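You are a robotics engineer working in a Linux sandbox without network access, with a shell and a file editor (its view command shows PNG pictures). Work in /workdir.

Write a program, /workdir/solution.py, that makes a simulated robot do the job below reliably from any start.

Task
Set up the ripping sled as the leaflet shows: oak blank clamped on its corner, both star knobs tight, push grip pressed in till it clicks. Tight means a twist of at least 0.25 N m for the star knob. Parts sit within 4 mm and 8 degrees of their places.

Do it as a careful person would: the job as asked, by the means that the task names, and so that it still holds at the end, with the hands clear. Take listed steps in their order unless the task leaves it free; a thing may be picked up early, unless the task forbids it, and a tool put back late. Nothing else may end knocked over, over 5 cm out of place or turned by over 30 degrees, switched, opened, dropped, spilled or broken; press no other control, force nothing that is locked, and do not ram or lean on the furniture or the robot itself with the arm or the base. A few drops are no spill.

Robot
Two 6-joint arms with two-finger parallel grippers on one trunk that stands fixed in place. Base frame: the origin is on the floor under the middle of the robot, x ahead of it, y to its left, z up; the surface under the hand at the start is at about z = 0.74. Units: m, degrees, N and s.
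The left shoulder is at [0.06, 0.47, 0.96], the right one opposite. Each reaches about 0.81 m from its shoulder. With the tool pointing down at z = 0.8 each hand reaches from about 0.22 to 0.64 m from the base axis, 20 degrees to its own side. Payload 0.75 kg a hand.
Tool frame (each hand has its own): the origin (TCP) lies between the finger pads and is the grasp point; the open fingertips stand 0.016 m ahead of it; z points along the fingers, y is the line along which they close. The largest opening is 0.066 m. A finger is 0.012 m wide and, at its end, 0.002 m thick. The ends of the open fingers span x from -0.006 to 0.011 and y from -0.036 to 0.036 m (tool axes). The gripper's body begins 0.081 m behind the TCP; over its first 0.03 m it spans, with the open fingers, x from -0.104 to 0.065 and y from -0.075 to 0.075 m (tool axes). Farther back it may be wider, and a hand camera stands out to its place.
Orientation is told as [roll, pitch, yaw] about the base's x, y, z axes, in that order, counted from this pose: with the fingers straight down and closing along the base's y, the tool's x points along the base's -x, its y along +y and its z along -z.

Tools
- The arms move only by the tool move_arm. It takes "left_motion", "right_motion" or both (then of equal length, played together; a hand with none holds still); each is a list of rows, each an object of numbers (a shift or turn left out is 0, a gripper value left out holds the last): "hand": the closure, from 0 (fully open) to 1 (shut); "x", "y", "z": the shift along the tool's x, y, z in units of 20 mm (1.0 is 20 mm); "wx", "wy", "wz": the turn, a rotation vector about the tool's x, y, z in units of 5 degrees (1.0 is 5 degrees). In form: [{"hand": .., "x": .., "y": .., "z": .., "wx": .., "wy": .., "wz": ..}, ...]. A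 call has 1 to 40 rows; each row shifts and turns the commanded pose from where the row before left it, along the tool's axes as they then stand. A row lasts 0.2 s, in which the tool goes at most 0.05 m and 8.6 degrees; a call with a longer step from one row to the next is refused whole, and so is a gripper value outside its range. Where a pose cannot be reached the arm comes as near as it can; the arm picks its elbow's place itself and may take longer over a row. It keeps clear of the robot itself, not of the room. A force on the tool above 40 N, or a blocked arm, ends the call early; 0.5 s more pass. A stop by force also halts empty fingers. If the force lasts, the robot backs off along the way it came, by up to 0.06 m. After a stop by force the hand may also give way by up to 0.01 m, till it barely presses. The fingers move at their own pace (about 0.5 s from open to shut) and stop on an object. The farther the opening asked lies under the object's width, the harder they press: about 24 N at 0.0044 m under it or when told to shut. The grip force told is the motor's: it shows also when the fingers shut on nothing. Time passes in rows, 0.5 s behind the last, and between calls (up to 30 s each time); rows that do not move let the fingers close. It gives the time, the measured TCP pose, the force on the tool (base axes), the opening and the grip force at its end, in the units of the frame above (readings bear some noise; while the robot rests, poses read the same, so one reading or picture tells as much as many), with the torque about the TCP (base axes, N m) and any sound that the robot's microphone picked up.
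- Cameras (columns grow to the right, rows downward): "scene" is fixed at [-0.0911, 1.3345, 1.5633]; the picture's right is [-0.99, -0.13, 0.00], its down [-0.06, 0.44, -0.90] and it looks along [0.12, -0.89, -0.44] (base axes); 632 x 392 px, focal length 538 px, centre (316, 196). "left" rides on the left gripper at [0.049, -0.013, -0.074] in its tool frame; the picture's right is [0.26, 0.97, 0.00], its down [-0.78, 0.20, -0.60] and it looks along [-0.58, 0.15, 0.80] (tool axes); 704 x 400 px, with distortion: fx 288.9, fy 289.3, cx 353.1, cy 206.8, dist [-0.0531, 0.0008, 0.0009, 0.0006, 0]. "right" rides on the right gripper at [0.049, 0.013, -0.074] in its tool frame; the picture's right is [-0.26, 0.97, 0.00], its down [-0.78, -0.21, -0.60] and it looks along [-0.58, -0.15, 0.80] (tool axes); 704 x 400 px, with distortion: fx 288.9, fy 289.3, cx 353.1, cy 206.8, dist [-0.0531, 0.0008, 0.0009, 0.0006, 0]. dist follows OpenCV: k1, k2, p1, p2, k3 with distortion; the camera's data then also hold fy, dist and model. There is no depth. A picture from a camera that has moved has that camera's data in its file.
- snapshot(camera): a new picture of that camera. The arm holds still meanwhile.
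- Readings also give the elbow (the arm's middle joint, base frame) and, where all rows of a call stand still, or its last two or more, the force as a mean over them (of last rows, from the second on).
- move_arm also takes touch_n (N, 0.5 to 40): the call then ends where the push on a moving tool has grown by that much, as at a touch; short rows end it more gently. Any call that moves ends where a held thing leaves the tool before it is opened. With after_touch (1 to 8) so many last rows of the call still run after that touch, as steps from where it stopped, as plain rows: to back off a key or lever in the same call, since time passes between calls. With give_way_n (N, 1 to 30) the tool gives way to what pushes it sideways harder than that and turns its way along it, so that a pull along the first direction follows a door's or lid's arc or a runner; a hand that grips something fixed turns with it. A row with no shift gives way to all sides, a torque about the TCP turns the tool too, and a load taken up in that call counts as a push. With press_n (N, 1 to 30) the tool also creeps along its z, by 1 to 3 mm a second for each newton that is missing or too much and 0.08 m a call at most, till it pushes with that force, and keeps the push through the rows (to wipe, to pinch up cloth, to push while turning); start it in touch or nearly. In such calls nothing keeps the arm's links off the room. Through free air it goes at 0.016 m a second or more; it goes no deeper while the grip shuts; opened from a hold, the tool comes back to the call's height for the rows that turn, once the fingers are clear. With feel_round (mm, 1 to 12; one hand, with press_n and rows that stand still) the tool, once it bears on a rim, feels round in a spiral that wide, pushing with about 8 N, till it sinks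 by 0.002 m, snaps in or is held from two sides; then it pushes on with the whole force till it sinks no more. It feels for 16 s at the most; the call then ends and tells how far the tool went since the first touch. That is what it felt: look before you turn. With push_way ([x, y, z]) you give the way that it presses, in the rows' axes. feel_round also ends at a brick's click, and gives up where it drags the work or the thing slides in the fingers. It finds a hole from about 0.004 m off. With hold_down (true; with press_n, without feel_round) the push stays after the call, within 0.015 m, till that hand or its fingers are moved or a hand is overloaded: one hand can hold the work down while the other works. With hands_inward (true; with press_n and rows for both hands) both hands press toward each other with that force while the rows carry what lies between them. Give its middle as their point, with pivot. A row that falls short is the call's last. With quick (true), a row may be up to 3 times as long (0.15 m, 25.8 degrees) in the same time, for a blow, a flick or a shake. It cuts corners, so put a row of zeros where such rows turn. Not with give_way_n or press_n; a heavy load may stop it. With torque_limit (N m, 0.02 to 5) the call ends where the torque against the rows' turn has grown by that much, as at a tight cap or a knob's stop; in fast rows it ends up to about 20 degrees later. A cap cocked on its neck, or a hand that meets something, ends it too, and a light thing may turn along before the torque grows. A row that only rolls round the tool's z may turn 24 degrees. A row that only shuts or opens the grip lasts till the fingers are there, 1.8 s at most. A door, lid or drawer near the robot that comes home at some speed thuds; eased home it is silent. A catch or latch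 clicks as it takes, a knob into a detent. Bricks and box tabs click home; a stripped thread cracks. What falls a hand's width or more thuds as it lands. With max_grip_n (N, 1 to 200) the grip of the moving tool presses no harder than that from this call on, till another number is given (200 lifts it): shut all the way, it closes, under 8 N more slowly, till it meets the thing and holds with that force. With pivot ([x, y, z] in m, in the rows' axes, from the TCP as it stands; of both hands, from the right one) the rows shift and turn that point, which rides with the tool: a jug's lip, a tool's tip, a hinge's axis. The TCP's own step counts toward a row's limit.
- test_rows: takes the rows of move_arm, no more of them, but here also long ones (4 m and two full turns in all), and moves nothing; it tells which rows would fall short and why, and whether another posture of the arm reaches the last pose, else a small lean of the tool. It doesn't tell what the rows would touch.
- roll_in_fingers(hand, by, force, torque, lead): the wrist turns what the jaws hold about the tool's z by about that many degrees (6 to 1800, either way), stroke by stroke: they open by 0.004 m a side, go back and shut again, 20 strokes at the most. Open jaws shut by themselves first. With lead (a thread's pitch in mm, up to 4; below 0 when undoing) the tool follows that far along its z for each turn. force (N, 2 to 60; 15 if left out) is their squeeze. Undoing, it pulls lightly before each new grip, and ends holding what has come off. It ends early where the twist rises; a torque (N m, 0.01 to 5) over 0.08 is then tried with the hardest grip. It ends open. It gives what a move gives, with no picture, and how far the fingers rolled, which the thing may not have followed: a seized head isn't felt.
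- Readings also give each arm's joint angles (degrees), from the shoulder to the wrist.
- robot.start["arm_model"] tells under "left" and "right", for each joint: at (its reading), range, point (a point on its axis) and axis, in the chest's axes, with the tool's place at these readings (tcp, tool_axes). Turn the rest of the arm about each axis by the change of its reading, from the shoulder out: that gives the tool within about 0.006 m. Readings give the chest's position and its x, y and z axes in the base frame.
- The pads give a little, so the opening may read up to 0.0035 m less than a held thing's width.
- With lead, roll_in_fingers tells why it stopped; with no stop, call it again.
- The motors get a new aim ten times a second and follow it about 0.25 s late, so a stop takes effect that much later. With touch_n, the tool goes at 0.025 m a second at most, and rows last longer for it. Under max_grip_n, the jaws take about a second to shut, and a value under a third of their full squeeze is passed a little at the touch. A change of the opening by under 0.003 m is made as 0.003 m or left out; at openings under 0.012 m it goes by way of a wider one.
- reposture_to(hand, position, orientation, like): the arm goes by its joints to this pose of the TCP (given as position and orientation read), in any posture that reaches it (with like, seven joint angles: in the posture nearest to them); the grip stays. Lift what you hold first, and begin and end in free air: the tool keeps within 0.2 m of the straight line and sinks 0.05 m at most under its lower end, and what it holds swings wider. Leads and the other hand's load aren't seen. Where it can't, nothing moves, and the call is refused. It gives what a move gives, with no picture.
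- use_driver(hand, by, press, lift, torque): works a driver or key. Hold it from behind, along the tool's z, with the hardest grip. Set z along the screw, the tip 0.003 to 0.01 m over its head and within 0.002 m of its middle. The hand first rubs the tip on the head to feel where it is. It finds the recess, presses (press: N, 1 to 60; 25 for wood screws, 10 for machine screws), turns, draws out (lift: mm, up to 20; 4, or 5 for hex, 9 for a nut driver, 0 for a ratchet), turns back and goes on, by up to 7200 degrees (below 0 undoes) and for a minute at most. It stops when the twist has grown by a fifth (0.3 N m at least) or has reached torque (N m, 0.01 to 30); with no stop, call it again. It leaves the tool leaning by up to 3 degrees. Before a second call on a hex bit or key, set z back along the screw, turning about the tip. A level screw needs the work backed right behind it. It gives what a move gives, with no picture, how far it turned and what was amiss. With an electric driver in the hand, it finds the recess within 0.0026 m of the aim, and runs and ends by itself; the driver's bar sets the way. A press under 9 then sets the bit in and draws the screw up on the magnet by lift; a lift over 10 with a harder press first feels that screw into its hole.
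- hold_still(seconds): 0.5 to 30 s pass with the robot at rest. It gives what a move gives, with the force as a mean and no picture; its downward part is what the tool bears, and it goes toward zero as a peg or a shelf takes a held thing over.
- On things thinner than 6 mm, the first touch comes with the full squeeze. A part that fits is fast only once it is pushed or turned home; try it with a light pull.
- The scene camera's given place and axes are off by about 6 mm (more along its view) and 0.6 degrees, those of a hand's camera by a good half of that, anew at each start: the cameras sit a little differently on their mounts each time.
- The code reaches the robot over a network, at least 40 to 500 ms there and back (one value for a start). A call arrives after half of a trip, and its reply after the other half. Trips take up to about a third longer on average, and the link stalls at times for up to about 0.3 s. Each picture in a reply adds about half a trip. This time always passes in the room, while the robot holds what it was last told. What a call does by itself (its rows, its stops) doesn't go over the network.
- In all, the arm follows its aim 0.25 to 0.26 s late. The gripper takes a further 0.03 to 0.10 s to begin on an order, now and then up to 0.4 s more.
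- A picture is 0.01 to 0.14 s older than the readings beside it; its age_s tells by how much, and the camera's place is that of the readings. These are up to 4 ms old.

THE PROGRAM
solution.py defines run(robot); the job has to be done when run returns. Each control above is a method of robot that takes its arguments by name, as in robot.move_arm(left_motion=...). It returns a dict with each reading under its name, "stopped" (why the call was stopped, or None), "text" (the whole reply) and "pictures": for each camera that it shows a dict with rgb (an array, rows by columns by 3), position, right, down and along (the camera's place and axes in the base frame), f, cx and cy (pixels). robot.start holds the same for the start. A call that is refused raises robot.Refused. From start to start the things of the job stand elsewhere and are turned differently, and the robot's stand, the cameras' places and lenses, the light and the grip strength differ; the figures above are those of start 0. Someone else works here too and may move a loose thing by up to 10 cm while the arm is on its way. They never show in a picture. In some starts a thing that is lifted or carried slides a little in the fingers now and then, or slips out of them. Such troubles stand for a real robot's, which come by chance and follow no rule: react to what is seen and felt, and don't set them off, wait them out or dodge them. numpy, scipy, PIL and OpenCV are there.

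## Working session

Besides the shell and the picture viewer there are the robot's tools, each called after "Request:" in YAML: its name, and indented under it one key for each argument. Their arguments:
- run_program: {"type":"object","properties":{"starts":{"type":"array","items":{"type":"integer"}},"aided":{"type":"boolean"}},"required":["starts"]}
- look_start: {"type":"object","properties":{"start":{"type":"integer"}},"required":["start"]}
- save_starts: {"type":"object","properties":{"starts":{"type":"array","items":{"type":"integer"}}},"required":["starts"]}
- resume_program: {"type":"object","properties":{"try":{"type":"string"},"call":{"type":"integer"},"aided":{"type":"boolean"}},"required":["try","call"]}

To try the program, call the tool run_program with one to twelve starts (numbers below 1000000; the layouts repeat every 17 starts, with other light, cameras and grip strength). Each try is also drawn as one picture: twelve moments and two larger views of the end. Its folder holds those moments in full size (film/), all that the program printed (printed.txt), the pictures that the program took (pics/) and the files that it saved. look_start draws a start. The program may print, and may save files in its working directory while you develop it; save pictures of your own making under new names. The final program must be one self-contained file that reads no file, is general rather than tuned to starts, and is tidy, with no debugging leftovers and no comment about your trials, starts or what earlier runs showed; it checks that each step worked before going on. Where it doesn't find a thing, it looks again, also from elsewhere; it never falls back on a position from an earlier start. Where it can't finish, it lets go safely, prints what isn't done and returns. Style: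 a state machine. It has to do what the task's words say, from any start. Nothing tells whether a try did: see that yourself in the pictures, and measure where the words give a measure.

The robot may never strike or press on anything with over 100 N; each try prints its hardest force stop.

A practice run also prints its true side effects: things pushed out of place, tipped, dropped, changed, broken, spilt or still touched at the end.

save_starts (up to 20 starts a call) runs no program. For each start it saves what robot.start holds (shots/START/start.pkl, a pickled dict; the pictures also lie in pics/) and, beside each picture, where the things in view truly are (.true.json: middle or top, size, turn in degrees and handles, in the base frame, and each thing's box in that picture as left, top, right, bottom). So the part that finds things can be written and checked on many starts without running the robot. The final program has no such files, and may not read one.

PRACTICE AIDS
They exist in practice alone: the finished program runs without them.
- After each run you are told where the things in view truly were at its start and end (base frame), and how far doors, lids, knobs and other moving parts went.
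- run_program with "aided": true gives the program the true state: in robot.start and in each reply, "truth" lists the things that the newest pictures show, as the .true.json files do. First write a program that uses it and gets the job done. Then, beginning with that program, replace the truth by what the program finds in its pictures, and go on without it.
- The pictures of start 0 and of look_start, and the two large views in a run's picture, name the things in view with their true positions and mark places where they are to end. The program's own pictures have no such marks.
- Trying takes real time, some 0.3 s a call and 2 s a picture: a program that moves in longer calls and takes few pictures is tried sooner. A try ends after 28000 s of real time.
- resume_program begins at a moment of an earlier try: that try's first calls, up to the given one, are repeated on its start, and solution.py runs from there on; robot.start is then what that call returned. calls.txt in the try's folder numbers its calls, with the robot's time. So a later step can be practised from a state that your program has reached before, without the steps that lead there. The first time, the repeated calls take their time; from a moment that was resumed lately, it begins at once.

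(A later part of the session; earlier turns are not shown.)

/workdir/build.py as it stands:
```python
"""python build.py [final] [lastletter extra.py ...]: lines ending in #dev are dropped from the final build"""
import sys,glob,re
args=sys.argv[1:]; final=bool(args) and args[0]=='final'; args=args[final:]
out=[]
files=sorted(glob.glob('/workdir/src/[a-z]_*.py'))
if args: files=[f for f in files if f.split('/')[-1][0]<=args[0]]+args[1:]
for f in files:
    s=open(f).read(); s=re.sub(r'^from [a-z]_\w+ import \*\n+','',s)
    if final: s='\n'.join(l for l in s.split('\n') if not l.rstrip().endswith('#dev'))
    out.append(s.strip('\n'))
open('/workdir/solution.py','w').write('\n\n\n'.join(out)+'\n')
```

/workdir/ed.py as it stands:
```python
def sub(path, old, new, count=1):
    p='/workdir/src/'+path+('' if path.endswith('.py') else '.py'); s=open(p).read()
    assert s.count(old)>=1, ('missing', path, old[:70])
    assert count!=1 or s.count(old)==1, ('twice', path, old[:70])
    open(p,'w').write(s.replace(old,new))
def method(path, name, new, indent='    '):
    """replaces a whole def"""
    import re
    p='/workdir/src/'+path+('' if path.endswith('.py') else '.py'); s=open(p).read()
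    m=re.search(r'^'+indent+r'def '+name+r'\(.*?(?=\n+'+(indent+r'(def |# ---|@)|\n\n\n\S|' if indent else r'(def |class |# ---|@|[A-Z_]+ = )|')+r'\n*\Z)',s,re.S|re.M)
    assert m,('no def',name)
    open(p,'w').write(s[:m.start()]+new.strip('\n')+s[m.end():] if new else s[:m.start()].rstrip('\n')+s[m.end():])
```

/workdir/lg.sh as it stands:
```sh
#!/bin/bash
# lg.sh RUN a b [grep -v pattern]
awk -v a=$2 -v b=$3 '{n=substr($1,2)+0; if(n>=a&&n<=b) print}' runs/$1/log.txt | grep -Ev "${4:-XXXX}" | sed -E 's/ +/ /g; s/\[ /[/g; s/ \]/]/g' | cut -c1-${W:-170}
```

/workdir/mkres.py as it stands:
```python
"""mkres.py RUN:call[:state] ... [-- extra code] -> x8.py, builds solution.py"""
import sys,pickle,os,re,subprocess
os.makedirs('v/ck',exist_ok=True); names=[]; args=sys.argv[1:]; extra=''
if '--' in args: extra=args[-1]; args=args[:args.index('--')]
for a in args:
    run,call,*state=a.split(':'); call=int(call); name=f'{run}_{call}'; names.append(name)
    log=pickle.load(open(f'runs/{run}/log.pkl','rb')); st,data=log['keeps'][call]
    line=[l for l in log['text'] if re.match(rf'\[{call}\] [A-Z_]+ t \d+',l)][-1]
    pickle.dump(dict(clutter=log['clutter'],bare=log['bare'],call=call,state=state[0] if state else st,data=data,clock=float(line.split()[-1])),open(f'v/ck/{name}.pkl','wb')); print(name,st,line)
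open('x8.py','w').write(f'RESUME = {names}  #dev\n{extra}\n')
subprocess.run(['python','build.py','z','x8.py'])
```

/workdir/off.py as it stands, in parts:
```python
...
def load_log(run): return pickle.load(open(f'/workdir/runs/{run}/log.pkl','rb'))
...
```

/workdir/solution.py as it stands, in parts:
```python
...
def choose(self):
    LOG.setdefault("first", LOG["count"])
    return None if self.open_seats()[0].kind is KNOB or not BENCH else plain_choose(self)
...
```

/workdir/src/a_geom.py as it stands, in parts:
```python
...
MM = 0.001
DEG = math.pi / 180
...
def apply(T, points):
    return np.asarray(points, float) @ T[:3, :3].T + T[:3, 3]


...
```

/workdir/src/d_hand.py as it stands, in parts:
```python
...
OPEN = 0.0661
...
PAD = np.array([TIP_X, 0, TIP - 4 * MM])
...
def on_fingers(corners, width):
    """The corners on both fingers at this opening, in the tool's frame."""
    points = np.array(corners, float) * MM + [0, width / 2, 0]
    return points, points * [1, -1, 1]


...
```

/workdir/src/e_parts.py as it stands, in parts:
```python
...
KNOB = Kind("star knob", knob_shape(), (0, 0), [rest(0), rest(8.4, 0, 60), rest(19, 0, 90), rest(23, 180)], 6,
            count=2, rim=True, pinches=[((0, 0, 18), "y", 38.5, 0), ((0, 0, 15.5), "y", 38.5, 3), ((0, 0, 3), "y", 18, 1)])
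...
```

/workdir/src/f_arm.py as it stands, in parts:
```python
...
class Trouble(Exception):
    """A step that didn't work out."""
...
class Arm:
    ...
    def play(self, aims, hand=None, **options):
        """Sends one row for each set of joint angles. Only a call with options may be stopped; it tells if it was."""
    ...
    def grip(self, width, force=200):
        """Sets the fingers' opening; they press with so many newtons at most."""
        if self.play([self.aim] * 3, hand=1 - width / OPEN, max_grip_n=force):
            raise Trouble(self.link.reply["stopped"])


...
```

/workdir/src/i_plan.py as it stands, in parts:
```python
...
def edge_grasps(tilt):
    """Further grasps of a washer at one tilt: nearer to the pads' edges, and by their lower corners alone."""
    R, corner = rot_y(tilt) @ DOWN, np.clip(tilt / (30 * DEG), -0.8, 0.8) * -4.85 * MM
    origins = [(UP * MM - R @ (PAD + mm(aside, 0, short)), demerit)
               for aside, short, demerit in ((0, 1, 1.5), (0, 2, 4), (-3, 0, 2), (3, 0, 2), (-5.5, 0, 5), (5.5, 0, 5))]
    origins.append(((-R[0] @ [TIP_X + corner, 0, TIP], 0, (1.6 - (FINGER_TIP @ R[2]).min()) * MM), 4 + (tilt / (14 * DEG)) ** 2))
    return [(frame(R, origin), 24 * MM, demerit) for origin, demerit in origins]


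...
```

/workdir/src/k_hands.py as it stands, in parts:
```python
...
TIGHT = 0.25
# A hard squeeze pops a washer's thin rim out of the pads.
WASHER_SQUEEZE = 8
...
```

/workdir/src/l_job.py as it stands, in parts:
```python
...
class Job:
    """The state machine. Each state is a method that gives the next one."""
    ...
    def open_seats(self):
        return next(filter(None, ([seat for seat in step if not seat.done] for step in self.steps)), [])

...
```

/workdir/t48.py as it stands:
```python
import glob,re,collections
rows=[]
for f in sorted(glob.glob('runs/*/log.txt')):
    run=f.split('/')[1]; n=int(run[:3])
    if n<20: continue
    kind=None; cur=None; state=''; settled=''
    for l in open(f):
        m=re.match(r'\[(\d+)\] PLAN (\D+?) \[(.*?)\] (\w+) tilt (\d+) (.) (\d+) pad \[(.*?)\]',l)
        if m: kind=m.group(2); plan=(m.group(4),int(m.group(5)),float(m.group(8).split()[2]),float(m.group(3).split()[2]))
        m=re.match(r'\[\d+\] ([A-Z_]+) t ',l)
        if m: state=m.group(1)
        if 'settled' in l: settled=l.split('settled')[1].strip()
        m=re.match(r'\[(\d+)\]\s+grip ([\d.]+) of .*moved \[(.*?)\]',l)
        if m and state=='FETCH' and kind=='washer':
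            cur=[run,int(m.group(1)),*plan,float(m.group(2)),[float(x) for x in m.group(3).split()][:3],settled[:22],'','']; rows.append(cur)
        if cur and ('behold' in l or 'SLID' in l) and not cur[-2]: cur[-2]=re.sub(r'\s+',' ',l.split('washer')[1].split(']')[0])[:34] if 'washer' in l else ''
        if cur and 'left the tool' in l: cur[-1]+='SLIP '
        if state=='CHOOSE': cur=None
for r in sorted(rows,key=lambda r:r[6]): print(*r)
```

```bash
cd /workdir && cat > t50.py <<'EOF'
from off import *
log=load_log(sys.argv[1]); a,b=int(sys.argv[2]),int(sys.argv[3])
for c in log['calls']:
    if a<=c['n']<=b:
        r=c['reply']; s=c['side']; T=c['pose']
        tips=[apply(T,p) for p in on_fingers([(-1.3,0,16),(8.4,0,16)],r[s+'_width'])]
        print(c['n'],c['tag'],s,'w %.1f F %.1f'%(r[s+'_width']/MM,r[s+'_grip_force']),'pad',(apply(T,PAD)/MM).round(1),'tips z',(np.r_[tips[0][:,2],tips[1][:,2]]/MM).round(1),'force',np.array(r[s+'_wrist_force']).round(1),'slack',((c['aim']-c['q']+c['sag'])/DEG).round(1),c['options'],str(r.get('stopped') or '')[:30])
EOF
./py t50.py 030_start146 645 658; ./py t50.py 030_start146 920 928;  ./py t50.py 030_start146 955 967; ./py t48.py 2>&1 | tail -60
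```

```text
645 follow left w 36.0 F 0.0 pad [359.6 -42.1 745.8] tips z [741.3 742.3 741.4 742.4] force [-1.1 -0.3  1. ] slack [-0.2  0.6 -0.3 -0.1  0.2  0.2] {} 
646 step left w 36.0 F 0.1 pad [358.4 -42.3 745.7] tips z [741.3 742.3 741.1 742.2] force [-2.8  4.2  0.4] slack [-0.1  0.3 -0.6  0.1  0.1 -0. ] {} 
647 step left w 36.0 F 0.1 pad [360.6 -45.  750.2] tips z [745.6 746.7 745.8 746.9] force [-2.5  3.2  0.9] slack [-0.1  0.1 -0.1  0.1 -0.3 -0.4] {} 
648 step left w 36.0 F 0.0 pad [359.8 -44.1 746.1] tips z [741.5 742.6 741.7 742.8] force [ 1.4 -3.   0.8] slack [-0.   0.3 -0.2  0.   0.4 -0.3] {} 
649 step left w 36.0 F 0.1 pad [358.3 -41.9 745.7] tips z [741.3 742.3 741.2 742.2] force [-1.7  4.2  0.3] slack [-0.1  0.1 -0.6 -0.   0.2 -0.2] {} 
650 step left w 36.0 F 0.0 pad [360.4 -44.9 749.8] tips z [745.2 746.3 745.4 746.4] force [-2.3  4.4  0.4] slack [-0.1 -0.1 -0.1  0.1 -0.5 -0.1] {} 
651 step left w 36.0 F 0.0 pad [359.5 -43.1 744.3] tips z [739.8 740.8 739.9 740.9] force [ 2.6 -3.8 -0.3] slack [ 0.  -0.  -0.3 -0.   0.3  0.1] {} 
652 step left w 36.0 F 0.1 pad [358.  -41.1 745.7] tips z [741.4 742.3 741.1 742.1] force [-2.4  2.7  0.5] slack [-0.  -0.2 -0.8  0.2 -0.   0.2] {} 
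653 step left w 36.1 F 0.6 pad [357.9 -41.8 744. ] tips z [739.7 740.6 739.4 740.4] force [-2.9  5.7  1.5] slack [-0.   0.7 -0.6  0.1  0.1 -0. ] {} 
654 bear left w 36.0 F 0.5 pad [358.  -41.9 743.9] tips z [739.6 740.5 739.3 740.3] force [-0.8 -0.2  8.3] slack [ 0.   1.   0.6 -0.1  0.  -0. ] {} 
655 grip left w 21.7 F 9.4 pad [358.8 -40.3 743.8] tips z [739.4 740.4 739.3 740.2] force [-1.4  3.1  6.6] slack [ 0.1  1.   0.5  0.1 -0.2 -0. ] {'max_grip_n': 8} 
656 follow left w 21.7 F 9.4 pad [357.6 -37.6 784.1] tips z [779.9 780.7 779.5 780.4] force [ 0.1 -1.1 -1.4] slack [ 0.1 -1.  -0.6 -0.1 -0.   0. ] {} 
657 move left w 0.1 F 0.0 pad [470.5  57.8 900.5] tips z [896.6 896.5 896.6 896.5] force [0.6 0.9 0.3] slack [ 0.   1.2  0.4  0.  -0.   0. ] {} stopped in row 27 (left hand):
658 sync left w 0.1 F 0.1 pad [470.3  57.9 897.6] tips z [893.7 893.6 893.7 893.6] force [ 4.  -2.5  0.4] slack [ 0.  -0.1 -0.4 -0.1  0.4  0. ] {} 
920 follow left w 36.0 F 0.1 pad [350.6 153.8 746.9] tips z [743.1 743.  742.8 742.8] force [-1.   1.4  1.4] slack [ 0.2  0.6 -0.2  0.1 -0.3 -0.1] {} 
921 step left w 36.0 F 0.0 pad [351.9 152.5 746.6] tips z [742.6 742.6 742.7 742.6] force [-2.1  1.3  0.5] slack [ 0.1  0.5 -0.4 -0.  -0.2 -0.1] {} 
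922 step left w 36.0 F 0.0 pad [351.8 153.  743.3] tips z [739.4 739.3 739.3 739.3] force [-1.8  2.6  1.9] slack [ 0.1  0.8 -0.3  0.1  0.  -0.1] {} 
923 bear left w 36.0 F 0.3 pad [351.8 153.  743.3] tips z [739.4 739.3 739.3 739.3] force [-0.4 -0.9  6.8] slack [ 0.   0.9  0.4 -0.  -0.   0. ] {} 
924 grip left w 21.8 F 9.6 pad [352.  152.8 743.2] tips z [739.2 739.2 739.2 739.2] force [-0.2  0.6  7.7] slack [ 0.   0.9  0.4 -0.   0.1 -0. ] {'max_grip_n': 8} 
925 follow left w 21.8 F 9.0 pad [351.2 153.6 787.6] tips z [783.7 783.6 783.6 783.5] force [ 1.1  0.1 -2.1] slack [-0.1 -0.9 -0.2  0.1 -0.2 -0.2] {} 
926 move left w 21.8 F 9.6 pad [498.1  95.1 893.3] tips z [889.4 889.3 889.4 889.3] force [-1.2 -0.2  0.4] slack [-0.1  0.5  0.2  0.  -0.1 -0.1] {} 
928 follow left w 21.8 F 9.8 pad [499.5  98.  843.4] tips z [839.3 839.4 839.5 839.6] force [ 4.  -2.9 -0.1] slack [ 0.5 -0.5  0.5 -0.3 -0.2  0.5] {} 
955 follow right w 36.0 F 0.1 pad [326.8  76.8 748.3] tips z [743.6 745.6 743.2 745.2] force [-2.3 -5.7  0.5] slack [ 0.3  0.4 -0.1 -0.1 -0.8  0.3] {} 
956 step right w 36.0 F 0.1 pad [327.5  79.  748.6] tips z [743.7 745.8 743.6 745.7] force [-0.5 -1.7  1.6] slack [-0.1  0.4  0.2  0.1 -0.3 -0.1] {} 
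957 step right w 36.0 F 0.1 pad [326.2  77.  745.9] tips z [741.  743.  740.8 742.9] force [0.6 1.  0. ] slack [-0.2  0.4 -0.2  0.1  0.4 -0.3] {} 
958 step right w 36.0 F 0.0 pad [326.6  75.7 747.1] tips z [742.4 744.4 742.  744. ] force [-0.3 -0.7  0.3] slack [-0.3  0.2 -0.4 -0.  -0.1 -0.3] {} 
959 step right w 36.0 F 0.1 pad [327.5  78.8 747.7] tips z [742.8 744.8 742.8 744.9] force [-0.6  1.2  0.3] slack [-0.3  0.2 -0.3 -0.1  0.1 -0.3] {} 
960 step right w 36.0 F 0.2 pad [327.5  78.  747.4] tips z [742.5 744.5 742.4 744.5] force [-0.2  0.8  0.2] slack [-0.3  0.1 -0.4 -0.2  0.3 -0.1] {} 
961 step right w 36.0 F 0.0 pad [327.3  77.1 744.7] tips z [739.8 741.8 739.6 741.7] force [0.1 0.2 1.6] slack [-0.3  0.9 -0.5 -0.1  0.5 -0.2] {} 
962 bear right w 35.9 F 0.2 pad [327.5  76.9 744.4] tips z [739.5 741.5 739.3 741.4] force [1.3 1.7 8.5] slack [0.  1.  0.4 0.2 0.2 0. ] {} 
963 grip right w 21.8 F 9.8 pad [326.5  77.8 744.3] tips z [739.4 741.4 739.3 741.4] force [0.7 2.7 8.6] slack [-0.   1.   0.4  0.   0.3  0. ] {'max_grip_n': 8} 
964 follow right w 21.8 F 9.8 pad [324.7  74.1 782.4] tips z [777.6 779.5 777.3 779.2] force [ 0.2  0.1 -3.4] slack [-0.1 -1.3 -0.3  0.2 -0.3 -0.4] {} 
965 move right w 21.8 F 9.6 pad [496.  -44.6 890.5] tips z [885.7 887.6 885.6 887.5] force [-1.1 -0.3 -2.1] slack [-0.2 -1.  -0.9 -0.1  0.1 -0.2] {} 
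967 follow right w 21.7 F 10.0 pad [495.7 -45.  845.7] tips z [840.8 842.7 840.8 842.7] force [1.5 0.8 1.3] slack [-0.2  0.7 -0.2 -0.2  0.   0.4] {} 
026_start139 652 right 29 3.0 753.7 21.4 [-0.2, 0.5, 0.0] [-0.1 -0.3 -0.2 -0.2    0.87 74 [-0.2 0.2 -0.6 0. 0.7 0.  
029_start147 505 right 3 3.0 752.2 21.4 [1.0, -0.2, 2.1] [0.1 0.3 1.  0.  0.2 0  0.73 73 [0.1 0.1 0.3 0.6 0.1 0.  
021_start105 569 right 5 3.0 751.1 21.5 [1.2, 0.0, 0.8] [ 0.4  0.3  0.5 -0.  -  0.88 74 [ 0.6 0. -0. 0.7 -0. 0.1 
022_start127 590 right 41 3.0 755.1 21.5 [-1.2, 0.3, 0.8] [-0.7  0.6  1.1  0.1    0.88 78 [ 2.1 0.3 1.9 -0.9 -3.5 - 
025_start19 687 right 2 3.0 753.1 21.5 [-0.0, 0.8, -0.7] [ 0.6 -0.6 -1.1 -0.1 -  
029_start146 548 right 9 3.0 752.6 21.5 [-0.8, 0.2, 0.6] [-0.4  0.1  0.5 -0.1 -  0.78 75 [-1.3 0.5 -0.7 -0.3 0.4 - 
029_start146 580 right 14 5.2 750.9 21.5 [0.1, 5.3, 2.4] [-0.3  0.2 -0.5  0.1    SLIP 
022_start134 2465 left 0 5.0 742.1 21.6 [-0.5, 0.8, 0.2] [-0.7 -0.6  0.  -0.2    0.80 76 [-0.2 0. 0.1 0.1 -1.1 0.  SLIP 
023_start5 652 right 17 3.0 753.5 21.6 [0.2, -0.7, -0.8] [ 0.   0.4 -1.3 -0.1 -  0.91 75 [-0.7 -0.1 -0.9 0.5 -1.8  
025_start26 794 right 22 3.0 753.0 21.6 [0.7, -0.6, 0.5] [-0.4  0.4  0.3 -0.  -  0.91 75 [ 1.2 0. -0.8 0.3 -0. 0.1 
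029_start143 535 right 5 3.0 753.4 21.6 [-0.1, -0.2, 1.0] [-0.5 -0.5  0.8 -0.4    0.74 73 [ 0.3 -0.1 0. -1.2 1.4 0. 
030_start146 778 right 36 7.7 762.9 21.6 [0.1, -0.2, 1.6] [-0.5  0.1  0.1 -0.1    0.73 76 [ 0.4 0.5 1.1 -0.3 -0.2 - 
030_start146 655 left 6 6.1 740.9 21.7 [-2.7, 1.0, 0.8] [ 1.3 -2.3  2.2 -0.4 -  SLIP 
030_start146 685 right 12 6.5 827.9 21.8 [0.5, -0.7, 0.3] [ 0.4  0.   0.5 -0.1 -  0.76 75 [-0.9 0.2 0.1 -0.3 1.1 -0 
030_start146 924 left 0 5.6 740.9 21.8 [0.3, -0.6, 1.4] [ 0.5  0.1  1.  -0.     0.77 76 [ 0.4 -0.3 -0.2 -0.4 -1.4 
030_start146 963 right 12 6.5 740.9 21.8 [-0.2, -1.5, 0.5] [ 0.3 -0.6  0.5 -0.     0.85 78 [ 1.6 0.3 0.1 -0. 0.7 -0. 
020_start2 428 right 2 3.0 753.9 21.9 [0.1, 0.1, -0.2] [ 0.2 -0.7 -0.7] openi  0.83 75 [ 0.1 0.1 0.3 -0.2 0.6 -0 
022_start135 569 right 10 3.0 752.2 21.9 [0.0, -0.4, 0.0] [0.5 0.5 0.2 0.1 0.1 0  0.84 75 [-0. -0.1 -0.3 0.6 -0.7 0 
025_start19 659 right 5 3.0 753.4 21.9 [-0.1, 0.1, 0.2] [-0.  -0.4 -0.5 -0.2    
022_start127 562 right 16 3.0 755.0 22.0 [0.0, -1.0, 1.4] [ 0.5  0.6  0.9 -0.1 -  0.89 75 [ 0. 0.3 -0.4 0.4 -0.6 0. 
023_start0 959 right 5 3.0 753.0 22.0 [0.8, 0.1, 1.2] [ 0.2  0.4  0.7 -0.3    0.87 74 [ 0.1 -0. 0.4 0.5 1.1 -0. 
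020_start2 454 right 5 3.0 752.4 22.1 [-0.6, 0.1, 0.3] [-0.8  0.2  0.1] openi  0.91 75 [ 0.1 -0. 0.1 -0.4 0.2 -0 
022_start132 685 right 2 3.0 754.0 22.1 [0.6, -0.5, 0.2] [ 0.4  0.4  0.2  0.1 -  0.81 76 [ 0.4 -0. 0.3 -0.7 0.6 0. 
022_start132 713 right 16 3.0 754.1 22.1 [0.5, -0.5, 0.1] [-0.   0.6  0.1  0.     0.83 78 [ 0.7 0.2 -0.2 0.5 0.6 0. 
022_start134 1510 right 4 3.0 754.2 22.1 [1.0, 0.1, 1.0] [-0.6  0.4  0.9 -0.4    0.73 75 [-0.1 0. 0. -0.5 0.8 0.  
022_start134 2418 left 0 5.0 742.1 22.1 [-0.3, -0.2, 0.4] [-0.3  0.1 -0.5 -0.2 -  0.84 77 [-0. 0. 0.3 -0.1 -0.2 0.  
022_start134 2444 left 0 5.0 742.1 22.1 [1.1, -0.5, 0.3] [ 0.8 -0.3  0.3 -0.1    0.78 76 [ 0.1 0.1 0.1 0.2 0.2 -0. 
026_start136 514 right 1 3.0 753.2 22.1 [-0.2, -0.3, 0.2] [ 0.  -0.3 -0.1 -0.6    0.75 75 [-0.1 0.3 0.6 1.3 1.3 0.  
026_start136 540 right 22 3.0 753.3 22.1 [0.0, 0.4, 0.3] [-0.9 -0.2  0.  -0.3 -  0.82 77 [0.1 0.1 0.5 0.2 1.5 0.1 
029_start142 569 right 35 3.0 752.4 22.1 [0.0, 0.1, 0.2] [ 0.5  0.6  0.1  0.  -  0.85 76 [ 0.3 0.1 -0.7 0.2 0.7 0. 
023_start5 621 right 1 3.0 753.2 22.2 [0.7, -0.1, -0.4] [-0.1  0.1 -0.7 -0.1    0.76 75 [ 0.1 -0.3 -0. 0.2 -2.4 0 
022_start133 560 right 11 3.0 753.4 22.3 [-1.0, -0.1, 0.6] [-0.7  0.1  0.2 -0.3 -  0.84 75 [-0.2 0.1 -0.1 -0.1 0.1 - 
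023_start0 982 right 22 3.0 753.7 22.3 [-0.8, 0.8, -0.2] [-0.3  0.1  0.5 -0.     
026_start140 508 right 11 3.0 752.6 22.3 [0.3, -0.1, -0.1] [ 0.8 -0.3  0.3 -0.2 -  0.87 76 [ 0. 0.2 -0.6 0.4 -1.1 0. 
029_start145 486 right 2 3.0 752.3 22.3 [-1.0, 0.1, -0.0] [-0.3 -0.5 -0.1  0.2 -  0.83 76 [-0.5 0.1 -0.2 -0.7 0.2 0 
021_start105 601 right 29 3.0 751.6 22.4 [-0.1, -0.3, 0.9] [ 0.2  0.1  0.7 -0.1 -  0.86 76 [ 0.4 0.1 -0.6 0.3 0.5 0. 
022_start131 470 right 10 3.0 753.6 22.4 [-0.2, -0.2, 1.2] [-0.8  0.1  0.3 -0.3    0.86 76 [-0.1 0.3 -0.4 0.2 -0.1 0 
022_start134 2377 left 0 5.0 742.1 22.4 [1.2, -0.8, 0.1] [ 0.8 -1.   0.1 -0.4 -  0.79 76 [ 0.1 0.1 0. 0.2 -0.4 -0. 
022_start134 2398 left 0 5.0 742.1 22.4 [-0.2, 1.0, -0.0] [-0.3  0.2 -0.  -0.1 -  0.82 78 [ 0.1 0.1 0.1 0.1 -1.2 0. 
025_start26 764 right 2 3.0 752.9 22.4 [-0.8, 0.2, 0.1] [-0.5  0.   0.1 -0.2    
021_start106 512 right 11 3.0 752.3 22.5 [0.3, -0.4, -0.1] [-0.8  0.4 -0.2  0.1    0.86 78 [ 0.8 0. -0.3 0.3 -0.4 0. 
028_start138 836 right 0 5.2 742.5 22.5 [0.8, -0.3, 1.0] [ 0.6 -0.5  1.  -0.     0.88 76 [-0.5 0. 0.1 -0.1 1.4 -0. 
022_start134 2350 left 0 5.0 742.0 22.6 [1.6, 8.4, -0.1] [ 0.1 -0.9 -0.5 -0.2 -  0.76 77 [ 0.9 0.1 0.2 -0.5 -0.4 - 
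023_start3 1087 right 5 3.0 753.5 22.6 [0.1, -0.5, -0.5] [ 0.2 -0.2 -0.1  0.3    0.84 78 [-0.2 0. 0. 0.5 0. 0.1 
023_start3 1116 right 26 3.0 754.1 22.6 [-0.4, -0.7, -0.8] [-0.4 -0.2 -0.5  0.5 -  
026_start140 535 right 40 3.0 752.4 22.6 [-1.8, 1.3, 0.1] [-0.3  0.5  0.8  0.2 -  0.80 77 [-0.5 0.2 -0.5 -0.3 1.1 - 
022_start135 601 right 41 3.0 751.7 22.7 [0.6, 0.7, -0.2] [ 0.2 -0.9 -1.  -0.5 -  0.80 77 [-0.2 -0.1 -0.4 -0.1 -0.  
029_start143 569 right 34 3.0 753.4 22.7 [-0.1, -1.7, 0.2] [ 0.1  0.8  0.4 -0.3 -  0.89 77 [-0. 0.2 -0.3 0.2 -1.2 0. 
023_start6 737 left 31 3.0 753.2 22.8 [-0.3, 1.1, -0.8] [ 0.4  0.7 -0.9  0.4 -  0.88 78 [ 0.7 0.1 -0.5 -0.1 0.6 - 
029_start142 612 left 30 3.0 752.9 22.8 [0.4, 0.6, -0.5] [ 0.1  0.3 -0.4  0.2    SLIP 
029_start146 648 left 0 5.2 740.9 22.8 [-0.7, 0.5, 1.0] [ 0.7  0.1  1.  -0.1 -  0.76 79 [ 0.6 -0.3 -0. -0.4 -1.9  
029_start147 534 right 6 3.0 752.2 22.8 [-0.7, 0.2, -0.5] [ 0.4 -0.4 -0.7 -0.7 -  0.84 78 [-0.8 0.1 -0.8 -0.2 -0.1  
023_start6 698 right 34 3.0 753.2 22.9 [0.3, -0.3, 0.1] [-0.7  0.1  0.1 -0.2 -  0.84 77 [ 0.5 0.1 -0.5 0.3 -0.1 0 
029_start145 516 right 21 3.0 752.5 22.9 [1.5, 0.6, 2.3] [-0.3 -0.4  0.6 -0.3    0.83 77 [ 1.6 0.1 -0.3 0.2 -0. 0. 
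021_start106 555 right 41 3.0 753.4 23.0 [-0.2, -0.0, -0.6] [-0.4  0.5 -0.5 -0.1 -  0.81 76 [ 0.1 -0. -0.3 0.2 1. 0.2 
025_start26 830 right 1 5.2 740.9 23.0 [1.2, 0.9, 1.1] [ 0.6 -0.3  0.4 -0.2    
025_start19 728 right 12 6.2 762.5 23.3 [0.1, -1.1, 0.1] [ 0.6  0.8  0.4 -0.     0.09 78 [-1.5 0.1 -0.2 0. 0.2 0.  
027_start138 540 right 0 5.2 829.5 23.4 [-3.2, 1.4, 3.1] [ 0.3  0.8  0.3 -0.  -  0.77 81 [-0.2 -0.1 0. 0.2 -0.1 -0 
028_start138 805 right 1 3.0 828.5 23.4 [0.8, 0.1, -0.2] [-0.9  0.1 -0.5  0.     0.74 73 [ 0.9 0.1 0.1 0.7 -0.9 -0 
029_start142 675 left 12 6.2 827.8 26.4 [3.3, -0.5, 5.5] [ 0.5  0.5  0.8 -0.1 -  0.91 78 [-1.6 -0. -1.2 -1.2 0.5 0 
```

```bash
cd /workdir && sed -i 's/LOG.setdefault("first", LOG\["count"\])/LOG.setdefault("first", int(LOG["text"][0].split()[2]))/; s/^BENCH = .*/BENCH = [(t, f) for k in range(2) for t in (6, 12, 24) for f in (3, 8, 200)]/' x9.txt && ./py mkres.py 029_start146:571 029_start146:634:choose 029_start142:599:choose -- "$(cat x9.txt)"; tail -30 solution.py | head -12
```

```text
029_start146_571 fetch [571] FETCH t 929
029_start146_634 fetch [634] FETCH t 1054
029_start142_599 fetch [599] FETCH t 966

RESUME = ['029_start146_571', '029_start146_634', '029_start142_599']  #dev
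BENCH = [(t, f) for k in range(2) for t in (6, 12, 24) for f in (3, 8, 200)]
Job.MOST_STOPS = Job.MOST_TROUBLES = 99
plain_choose, plain_next, plain_set = Job.choose, Foreman.next_move, Hands.set_down
def choose(self):
    LOG.setdefault("first", int(LOG["text"][0].split()[2]))
    return None if self.open_seats()[0].kind is KNOB or not BENCH else plain_choose(self)
Job.choose = choose
def next_move(self, seats):
    global WASHER_SQUEEZE
    if LOG["first"] != 634: return plain_next(self, seats)
```

Request:
resume_program:
  try: "029_start146"
  call: 634

```text
start 146: the program ran to its end; ended at 1618 s after 269 calls; force stops 0; side effects: sl washer1 on the floor; picture: runs/031_start146/film.png
truly, at the start (base frame, m): vee block middle [0.302, 0.225, 0.755], turned 43.0 degrees; end stop middle [0.596, 0.093, 0.766], turned 131.0 degrees; heel post middle [0.432, -0.171, 0.777], turned -120.0 degrees; clamp bar middle [0.606, 0.21, 0.748], turned -167.0 degrees; washer middle [0.333, -0.259, 0.753], turned -89.0 degrees; vee block middle [0.503, 0.364, 0.755], turned -31.0 degrees; end stop middle [0.307, 0.41, 0.766], turned -154.0 degrees; heel post middle [0.694, -0.087, 0.777], turned 6.0 degrees; clamp bar middle [0.451, 0.259, 0.748], turned 97.0 degrees; washer middle [0.376, -0.254, 0.752], turned -92.0 degrees; short oak blank middle [0.368, 0.1, 0.755], turned 90.0 degrees; star knob middle [0.355, -0.195, 0.751], turned 154.0 degrees; star knob middle [0.507, -0.181, 0.751], turned -24.0 degrees; push grip middle [0.605, -0.197, 0.755], turned -109.0 degrees; ripping sled middle [0.492, 0.025, 0.79], turned -90.0 degrees; rubber ring middle [0.538, 0.432, 0.744], turned -90.0 degrees
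truly, at the end (base frame, m): vee block middle [0.456, 0.091, 0.768], turned -91.0 degrees; end stop middle [0.453, -0.108, 0.773], turned 89.0 degrees; heel post middle [0.532, 0.091, 0.785], turned 180.0 degrees; clamp bar middle [0.492, -0.049, 0.818], turned -93.0 degrees; washer middle [0.496, -0.049, 0.827], turned 126.0 degrees; vee block middle [0.454, -0.049, 0.768], turned 89.0 degrees; end stop middle [0.457, 0.15, 0.773], turned -91.0 degrees; heel post middle [0.529, -0.05, 0.785], turned 66.0 degrees; clamp bar middle [0.493, 0.092, 0.818], turned -91.0 degrees; short oak blank middle [0.455, 0.022, 0.79], turned 89.0 degrees; star knob middle [0.355, -0.195, 0.751], turned 154.0 degrees; star knob middle [0.507, -0.181, 0.751], turned -24.0 degrees; push grip middle [0.525, 0.02, 0.787], turned -173.0 degrees; rubber ring middle [0.538, 0.432, 0.744], turned -90.0 degrees; rubber ring middle [0.538, 0.5, 0.744], turned -90.0 degrees; rubber ring middle [0.538, 0.568, 0.744], turned -90.0 degrees
Not done: washer, star knob, star knob (the washer isn't where it was)
[728] TROUBLE the washer isn't where it was 
[758] TROUBLE stopped in row 16 (left hand): the held thing left the tool; the commanded pose is now the measured one 
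[861] TROUBLE the washer isn't to be found 
[900] TROUBLE the washer isn't where it was 
[903] END cpu 100 t 1618
```

```bash
cd /workdir; W=170 ./lg.sh 031_start146 634 1000 "lower|settled|sled|recheck|askew|FETCH|CHOOSE|CARRY|SET_DOWN" | cut -c1-150 | head -150; ./py t50.py 031_start146 744 760
```

```text
[634] RESUMED 634 1054.00 1054.30
[634] PLAN washer [359.1 -43.1 741.5] right tilt 5 ~ 6 pad [-0.5 0.1 6.1] cost 23.76 to [325. 50. 738.9]
[637] locate washer 0.59 0.47 104 [-0.1 -0.5 -0.2 -0. -0. -0.]
[640] locate washer 0.66 0.61 208 [-0.5 0.2 -2.1 1.6 4.3 0.]
[644] BENCH (6, 3) right
[645] grip 24.00 of 24.00 tool moved [0.1 1.4 -1.5 -0.5 -0. -0.]
[648] behold washer 0.86 79 [-0.4 0.3 -0. 0.2 4. -0.] [0.86, 0.72, 0.8, 0.84]
[651] behold washer 0.84 79 [-0. 0. -0.1 0.1 0.1 -0.] [0.84, 0.84, 0.73, 0.82]
[651] BENCH ok 21.90
[656] set down [0.3 1.4 -2.1 0.5 -0.1 0.1]
[659] PLAN washer [326. 51.1 740.9] left tilt 6 ~ 6 pad [0.5 -0.1 6.1] cost 23.77 to [325. 75. 738.9]
[663] locate washer 0.97 0.85 104 [0.8 0.6 0.1 0. -0. 0.]
[666] locate washer 0.91 0.84 208 [-0. -0.2 -0.1 -0. -0. 0.]
[675] BENCH (6, 8) left
[676] grip 22.00 of 24.00 tool moved [2.5 -2. 0.8 -0.1 0.6 0.1]
[679] behold washer 0.62 75 [0.8 -0.1 -0.3 -1. -3.9 0.1] [0.62, 0.62, 0.59, 0.41]
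[682] behold washer 0.68 75 [-0.2 -0.2 0.4 -0.1 0.7 0.] [0.68, 0.68, 0.67, 0.73]
[682] BENCH ok 21.80
[686] set down [0.3 -0.6 -0.1 -0. -0.1 0.1]
[689] PLAN washer [325.1 74.4 740.9] left tilt 6 ~ 6 pad [0.5 -0.1 6.1] cost 23.77 to [325. 75. 738.9]
[692] locate washer 0.97 0.85 104 [0.4 0.1 0. 0. -0. 0.]
[695] locate washer 0.90 0.83 208 [0. -0.1 0.6 -0. 0. -0.]
[700] BENCH (6, 200) left
[701] grip 21.30 of 24.00 tool moved [2.3 -0.6 1.3 -0.6 0.1 0.1]
[704] behold washer 0.64 74 [0.8 0.1 -0.1 0.9 0.6 -0.1] [0.64, 0.58, 0.6, 0.63]
[707] behold washer 0.60 75 [0.7 -0.2 -0.2 -0.8 -3.7 0.1] [0.6, 0.36, 0.6, 0.38]
[707] BENCH ok 21.30
[711] set down [2.3 -3. 0.4 -0.7 -0.7 -0.3]
[714] PLAN washer [326.5 71.5 740.9] left tilt 12 ~ 12 pad [-1. 0.3 6.5] cost 24.53 to [325. 75. 738.9]
[717] locate washer 0.97 0.85 104 [0.2 0.3 -0.1 0. 0. -0.]
[720] locate washer 0.85 0.78 208 [0.2 -0.2 -0.3 -0. -0. 0.]
[726] BENCH (12, 3) left
[727] grip 27.90 of 24.00 tool moved [-2.6 1.5 0.1 -0. -0. -0.1]
[728] TROUBLE the washer isn't where it was 
[728] RECOVER t 1234
[730] WRITE_OFF t 1236
[730] SEEK t 1236
[737] suspect 0.76960003 [328.4 73.7 741.] lying 0
[737] suspect 0.35008988 [425. -44.7 792.7] lying 0
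[737] suspect 0.35438117 [468. -24.1 809.3] lying 0
[744] examined 0.6827704 0.80 [328.1 73.7 740.9] lying 0 up [0. 0. 1.]
[744] locate washer 0.83 0.72 312 [0. 0. 0.1 0. -0. 0.]
[744] PLAN washer [328.1 73.7 740.9] left tilt 12 ~ 12 pad [-0.9 -0.5 6.5] cost 24.53 to [325. 75. 738.9]
[747] locate washer 0.97 0.84 104 [0.2 -0. 0.2 0. -0. 0.]
[750] locate washer 0.86 0.78 208 [-0.2 0.1 0.2 0. -0. -0.]
[753] BENCH (12, 8) left
[754] grip 21.70 of 24.00 tool moved [-0.2 1.6 1.1 -0.4 0.1 0.1]
[757] behold washer 0.84 79 [2.1 -0.1 1.1 -0.5 -0.7 -0.1] [0.84, 0.78, 0.84, 0.74]
[758] HEARD thud, thud
[758] TROUBLE stopped in row 16 (left hand): the held thing left the tool; the commanded pose is now the measured one 
[758] RECOVER t 1297
[759] HEARD thud, thud
[760] WRITE_OFF t 1299
[760] SEEK t 1299
[774] examined 0.14364642 0.20 [251.5 436.5 740.5] lying 0 up [0.1 -0. 1.]
[782] suspect 0.7206877 [489. 105.5 836.5] lying 1
[782] suspect 0.57347804 [537.5 507.8 743.] lying 0
[782] suspect 0.5694572 [538.1 441.8 743.] lying 0
[782] suspect 0.57 [600.8 433.6 744.5] lying 0
[782] suspect 0.57 [596.6 504.7 744.4] lying 0
[782] suspect 0.5528163 [536. 568.9 744.4] lying 0
[782] suspect 0.50 [603.8 578.2 737.] lying 0
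[782] suspect 0.54 [732.4 442.2 738.] lying 0
[782] suspect 0.42044714 [498.9 73.8 827.7] lying 0
[782] suspect 0.41344678 [658.7 573.1 738.7] lying 0
[782] suspect 0.37374592 [522.8 46.2 819.3] lying 0
[782] suspect 0.35391364 [659.9 507.8 738.] lying 0
[790] examined 0.30438873 0.39 [499.2 103.8 830.7] lying 1 up [-0.4 -0.7 -0.6]
[797] examined 0.31920192 0.38 [532.2 503.8 742.6] lying 0 up [0.2 0.1 1.]
[832] suspect 0.54681635 [533.9 573.7 741.9] lying 0
[832] suspect 0.5336165 [540.5 510.6 739.6] lying 0
[832] suspect 0.49593484 [540.7 435.1 743.3] lying 0
[832] suspect 0.5023137 [601.6 570.5 742.] lying 0
[832] suspect 0.49268773 [597.1 503.2 741.7] lying 0
[832] suspect 0.49136028 [599.4 436.1 738.9] lying 0
[832] suspect 0.43051824 [533.1 95.8 827.5] lying 1
[832] suspect 0.38540775 [521.1 26.2 823.3] lying 1
[832] suspect 0.37588504 [352.3 -193.8 764.3] lying 1
[832] suspect 0.35 [727.3 438.6 737.5] lying 0
[840] examined 0.35 0.41 [534.1 574.9 739.3] lying 0 up [-0. -0.3 1.]
[847] examined 0.35 0.42 [535.8 439.5 740.] lying 1 up [-0.2 -0.3 0.9]
[852] tight travel -10.12
[854] examined 0.36557975 0.43 [597.2 572.8 740.6] lying 0 up [0.3 -0.1 1.]
[861] examined 0.36900133 0.42 [601.2 507.8 739.8] lying 0 up [-0.1 -0.3 1.]
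[861] TROUBLE the washer isn't to be found 
[861] RECOVER t 1512
[863] SEEK t 1517
[870] suspect 0.36572045 [237.4 422.2 739.] lying 0
[877] examined 0.21824746 0.26 [238. 444.5 739.5] lying 0 up [-0.1 -0. 1.]
[884] examined 0.14983748 0.20 [251. 437. 738.5] lying 0 up [-0. 0. 1.]
[892] suspect 0.66667724 [494.5 81.5 833.7] lying 0
[892] suspect 0.6515332 [609.3 582.1 744.9] lying 0
[892] suspect 0.61783713 [603.1 510.9 742.7] lying 0
[892] suspect 0.6112994 [520. 45.9 819.6] lying 0
[892] suspect 0.58 [537.8 579. 743.7] lying 0
[892] suspect 0.56702316 [539.9 510.9 742.6] lying 0
[892] suspect 0.50812066 [543.5 439.9 739.4] lying 0
[892] suspect 0.62 [729.3 431.7 736.6] lying 0
[892] suspect 0.50467944 [598.3 440.4 744.1] lying 0
[892] suspect 0.42 [661.9 577.5 735.7] lying 0
[892] suspect 0.4027115 [534.3 99.8 826.3] lying 0
[892] suspect 0.36546123 [665.2 508.4 738.5] lying 0
[900] examined 0.48412463 0.60 [524.6 73.1 829.1] lying 1 up [0.8 -0.3 -0.5]
[900] locate washer 0.64 0.49 188 [-0.2 -0.2 -0. 0. 0. 0.]
[900] BENCH none (12, 200)
[900] BENCH none (24, 3)
[900] BENCH none (24, 8)
[900] BENCH none (24, 200)
[900] BENCH none (6, 3)
[900] BENCH none (6, 8)
[900] BENCH none (6, 200)
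[900] BENCH none (12, 3)
[900] BENCH none (12, 8)
[900] BENCH none (12, 200)
[900] BENCH none (24, 3)
[900] BENCH none (24, 8)
[900] BENCH none (24, 200)
[900] TROUBLE the washer isn't where it was 
[900] RECOVER t 1601
[902] WRITE_OFF t 1613
[903] END cpu 100 t 1618
745 sync left w 66.0 F 0.1 pad [318.5  81.8 814. ] tips z [815.6 815.2 804.9 804.5] force [-0.4  0.4 -0.2] slack [-0.1 -0.1 -0.2 -0.  -0.3  0.2] {} 
746 move left w 66.0 F 0.0 pad [329.8  77.1 817.6] tips z [813.8 813.7 813.5 813.5] force [-1.8  2.2  0.4] slack [-0.2  0.7 -0.2  0.2  0.   0.1] {} 
748 move left w 48.0 F 0.0 pad [324.9  73.6 761.5] tips z [756.7 758.8 756.4 758.4] force [-2.4  2.8  1.8] slack [-0.4  0.6 -0.5  0.3 -0.2 -0.5] {} 
749 follow left w 36.0 F 0.0 pad [328.1  72.2 763.3] tips z [758.3 760.4 758.3 760.4] force [-0.6  0.9 -1.2] slack [-0.4 -0.6 -0.1  0.2 -0.4 -0.5] {} 
751 follow left w 36.0 F 0.2 pad [328.2  72.6 748.9] tips z [743.9 745.9 744.1 746.1] force [ 0.7 -0.8  1.6] slack [-0.2  0.6  0.4  0.1 -0.1 -0.1] {} 
752 step left w 35.7 F 0.0 pad [326.4  74.5 744.4] tips z [739.6 741.6 739.4 741.4] force [-0.6 -0.3  7.3] slack [-0.2  0.9  0.2  0.1 -0.1 -0.1] {} 
753 bear left w 36.1 F 0.7 pad [326.3  74.6 744.4] tips z [739.6 741.7 739.4 741.4] force [-0.6  0.5  6.8] slack [ 0.   0.9  0.5 -0.2 -0.2 -0. ] {} 
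754 grip left w 21.7 F 8.7 pad [326.3  74.6 744.4] tips z [739.6 741.6 739.4 741.5] force [-0.4 -0.1  6.2] slack [ 0.   0.9  0.5 -0.2 -0.2 -0. ] {'max_grip_n': 8} 
755 follow left w 21.7 F 8.6 pad [325.4  76.7 787.5] tips z [782.8 784.8 782.4 784.4] force [ 1.5 -0.6 -1.8] slack [-0.  -1.  -0.2  0.1 -0.4  0.2] {} 
756 move left w 21.7 F 9.6 pad [324.4  76.9 797.4] tips z [792.5 794.5 792.4 794.4] force [-1.3  1.6  0.7] slack [ 0.2  0.5  0.   0.  -0.1 -0.3] {} 
758 move left w 6.2 F 0.1 pad [ 323.8  448.4 1043. ] tips z [1039.  1038.9 1039.  1038.9] force [ 2.2 -0.7  0.5] slack [ 0.   1.1  0.4  0.  -0.1  0. ] {} stopped in row 16 (left hand):
759 sync left w 0.0 F 5.8 pad [ 323.4  449.3 1043.6] tips z [1039.7 1039.6 1039.7 1039.6] force [2.4 0.1 1. ] slack [ 0.2  0.2 -0.  -0.1 -0.   0.2] {} 
760 sync right w 32.0 F 0.0 pad [ 319.3 -450.6 1045.1] tips z [1041.3 1041.1 1041.1 1040.9] force [ 1.3  0.2 -1.5] slack [ 0.   0.1 -0.1  0.1 -0.2  0. ] {} 
```

```bash
cd /workdir && cat > e6.py <<'EOF'
from ed import *
sub('i_plan','4 + (tilt / (14 * DEG)) ** 2))','4 + (tilt / (8 * DEG)) ** 2))')
sub('f_arm','''        if self.play([self.aim] * 3, hand=1 - width / OPEN, max_grip_n=force):
            raise Trouble(self.link.reply["stopped"])
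''','''        for _ in range(2):
            if self.play([self.aim] * 3, hand=1 - width / OPEN, max_grip_n=force):
                raise Trouble(self.link.reply["stopped"])
            if width or self.readings["grip_force"] > 5:
                break
''')
sub('k_hands',"# A hard squeeze pops a washer's thin rim out of the pads.","# A light squeeze lets a washer settle between the pads; a hard one may pop its thin rim out of them.")
EOF
./py e6.py; cat > x9b.txt <<'EOF'
plain_choose = Job.choose
def choose(self):
    return None if self.open_seats()[0].kind is KNOB else plain_choose(self)
Job.choose = choose
EOF
./py mkres.py 029_start146:571:choose 029_start142:599:choose -- "$(cat x9b.txt)"
```

```text
029_start146_571 fetch [571] FETCH t 929
029_start142_599 fetch [599] FETCH t 966
```

Request:
resume_program:
  try: "029_start146"
  call: 571

```text
start 146: the program ran to its end; ended at 2784 s after 832 calls; force stops 0; side effects: none; picture: runs/032_start146/film.png
truly, at the start (base frame, m): vee block middle [0.302, 0.225, 0.755], turned 43.0 degrees; end stop middle [0.596, 0.093, 0.766], turned 131.0 degrees; heel post middle [0.432, -0.171, 0.777], turned -120.0 degrees; clamp bar middle [0.606, 0.21, 0.748], turned -167.0 degrees; washer middle [0.333, -0.259, 0.753], turned -89.0 degrees; vee block middle [0.503, 0.364, 0.755], turned -31.0 degrees; end stop middle [0.307, 0.41, 0.766], turned -154.0 degrees; heel post middle [0.694, -0.087, 0.777], turned 6.0 degrees; clamp bar middle [0.451, 0.259, 0.748], turned 97.0 degrees; washer middle [0.376, -0.254, 0.752], turned -92.0 degrees; short oak blank middle [0.368, 0.1, 0.755], turned 90.0 degrees; star knob middle [0.355, -0.195, 0.751], turned 154.0 degrees; star knob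 middle [0.507, -0.181, 0.751], turned -24.0 degrees; push grip middle [0.605, -0.197, 0.755], turned -109.0 degrees; ripping sled middle [0.492, 0.025, 0.79], turned -90.0 degrees; rubber ring middle [0.538, 0.432, 0.744], turned -90.0 degrees
truly, at the end (base frame, m): vee block middle [0.453, 0.092, 0.768], turned -91.0 degrees; end stop middle [0.451, -0.107, 0.773], turned 89.0 degrees; heel post middle [0.529, 0.092, 0.785], turned -29.0 degrees; clamp bar middle [0.49, -0.048, 0.818], turned -90.0 degrees; vee block middle [0.452, -0.048, 0.768], turned 89.0 degrees; end stop middle [0.454, 0.151, 0.773], turned -90.0 degrees; heel post middle [0.528, -0.049, 0.785], turned 66.0 degrees; clamp bar middle [0.491, 0.093, 0.818], turned -90.0 degrees; short oak blank middle [0.453, 0.022, 0.79], turned 89.0 degrees; star knob middle [0.355, -0.195, 0.751], turned 154.0 degrees; star knob middle [0.507, -0.181, 0.751], turned -24.0 degrees; push grip middle [0.523, 0.022, 0.787], turned -172.0 degrees; rubber ring middle [0.538, 0.432, 0.744], turned -90.0 degrees; rubber ring middle [0.538, 0.5, 0.744], turned -90.0 degrees; rubber ring middle [0.538, 0.568, 0.744], turned -90.0 degrees; rubber ring middle [0.602, 0.432, 0.744], turned -90.0 degrees
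Not done: washer, star knob, star knob (the washer isn't to be found)
[587] TROUBLE stopped in row 7 (right hand): the held thing left the tool; the commanded pose is now the measured one 
[641] TROUBLE stopped in row 23 (left hand): the held thing left the tool; the commanded pose is now the measured one 
[650] TROUBLE the washer isn't where it was 
[687] TROUBLE the fingers missed the washer 
[802] TROUBLE stopped in row 8 (left hand): the held thing left the tool; the commanded pose is now the measured one 
[977] TROUBLE the washer isn't where it was 
[997] TROUBLE the washer isn't where it was 
[1031] TROUBLE stopped in row 21 (left hand): the held thing left the tool; the commanded pose is now the measured one 
[1086] TROUBLE the washer isn't where it was 
[1192] TROUBLE the washer isn't to be found 
[1295] TROUBLE the washer isn't to be found 
[1400] TROUBLE the washer isn't to be found 
[1403] END cpu 729 t 2784
```

Request:
resume_program:
  try: "029_start142"
  call: 599

```text
start 142: the program ran to its end; ended at 1017 s after 29 calls; force stops 0; side effects: none; picture: runs/033_start142/film.png
truly, at the start (base frame, m): vee block middle [0.378, 0.324, 0.755], turned -131.0 degrees; end stop middle [0.394, 0.247, 0.766], turned 39.0 degrees; heel post middle [0.351, -0.091, 0.777], turned 126.0 degrees; clamp bar middle [0.499, 0.379, 0.748], turned 43.0 degrees; washer middle [0.329, -0.159, 0.753], turned -88.0 degrees; vee block middle [0.399, 0.474, 0.755], turned 52.0 degrees; end stop middle [0.691, 0.221, 0.766], turned -140.0 degrees; heel post middle [0.625, -0.156, 0.777], turned 156.0 degrees; clamp bar middle [0.606, 0.103, 0.748], turned -14.0 degrees; washer middle [0.374, -0.16, 0.753], turned -90.0 degrees; short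 oak blank middle [0.334, 0.091, 0.755], turned 111.0 degrees; star knob middle [0.418, -0.077, 0.751], turned -86.0 degrees; star knob middle [0.619, -0.078, 0.751], turned 4.0 degrees; push grip middle [0.463, -0.205, 0.76], turned -44.0 degrees; ripping sled middle [0.492, 0.125, 0.79], turned -90.0 degrees; rubber ring middle [0.538, 0.532, 0.744], turned -90.0 degrees
truly, at the end (base frame, m): vee block middle [0.46, 0.056, 0.768], turned 90.0 degrees; end stop middle [0.459, 0.254, 0.773], turned 92.0 degrees; heel post middle [0.535, 0.196, 0.785], turned 94.0 degrees; clamp bar middle [0.497, 0.196, 0.818], turned -90.0 degrees; washer middle [0.501, 0.195, 0.827], turned -37.0 degrees; vee block middle [0.459, 0.195, 0.768], turned 90.0 degrees; end stop middle [0.459, -0.003, 0.773], turned -90.0 degrees; heel post middle [0.535, 0.056, 0.785], turned 111.0 degrees; clamp bar middle [0.497, 0.056, 0.818], turned -90.0 degrees; washer middle [0.501, 0.056, 0.827], turned 136.0 degrees; short oak blank middle [0.459, 0.125, 0.79], turned 90.0 degrees; star knob middle [0.418, -0.077, 0.751], turned -86.0 degrees; star knob middle [0.619, -0.078, 0.751], turned 4.0 degrees; push grip middle [0.529, 0.126, 0.787], turned 171.0 degrees; rubber ring middle [0.538, 0.532, 0.744], turned -90.0 degrees; rubber ring middle [0.538, 0.6, 0.744], turned -90.0 degrees
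Not done: star knob, star knob (None)
[628] END cpu 5 t 1017
```

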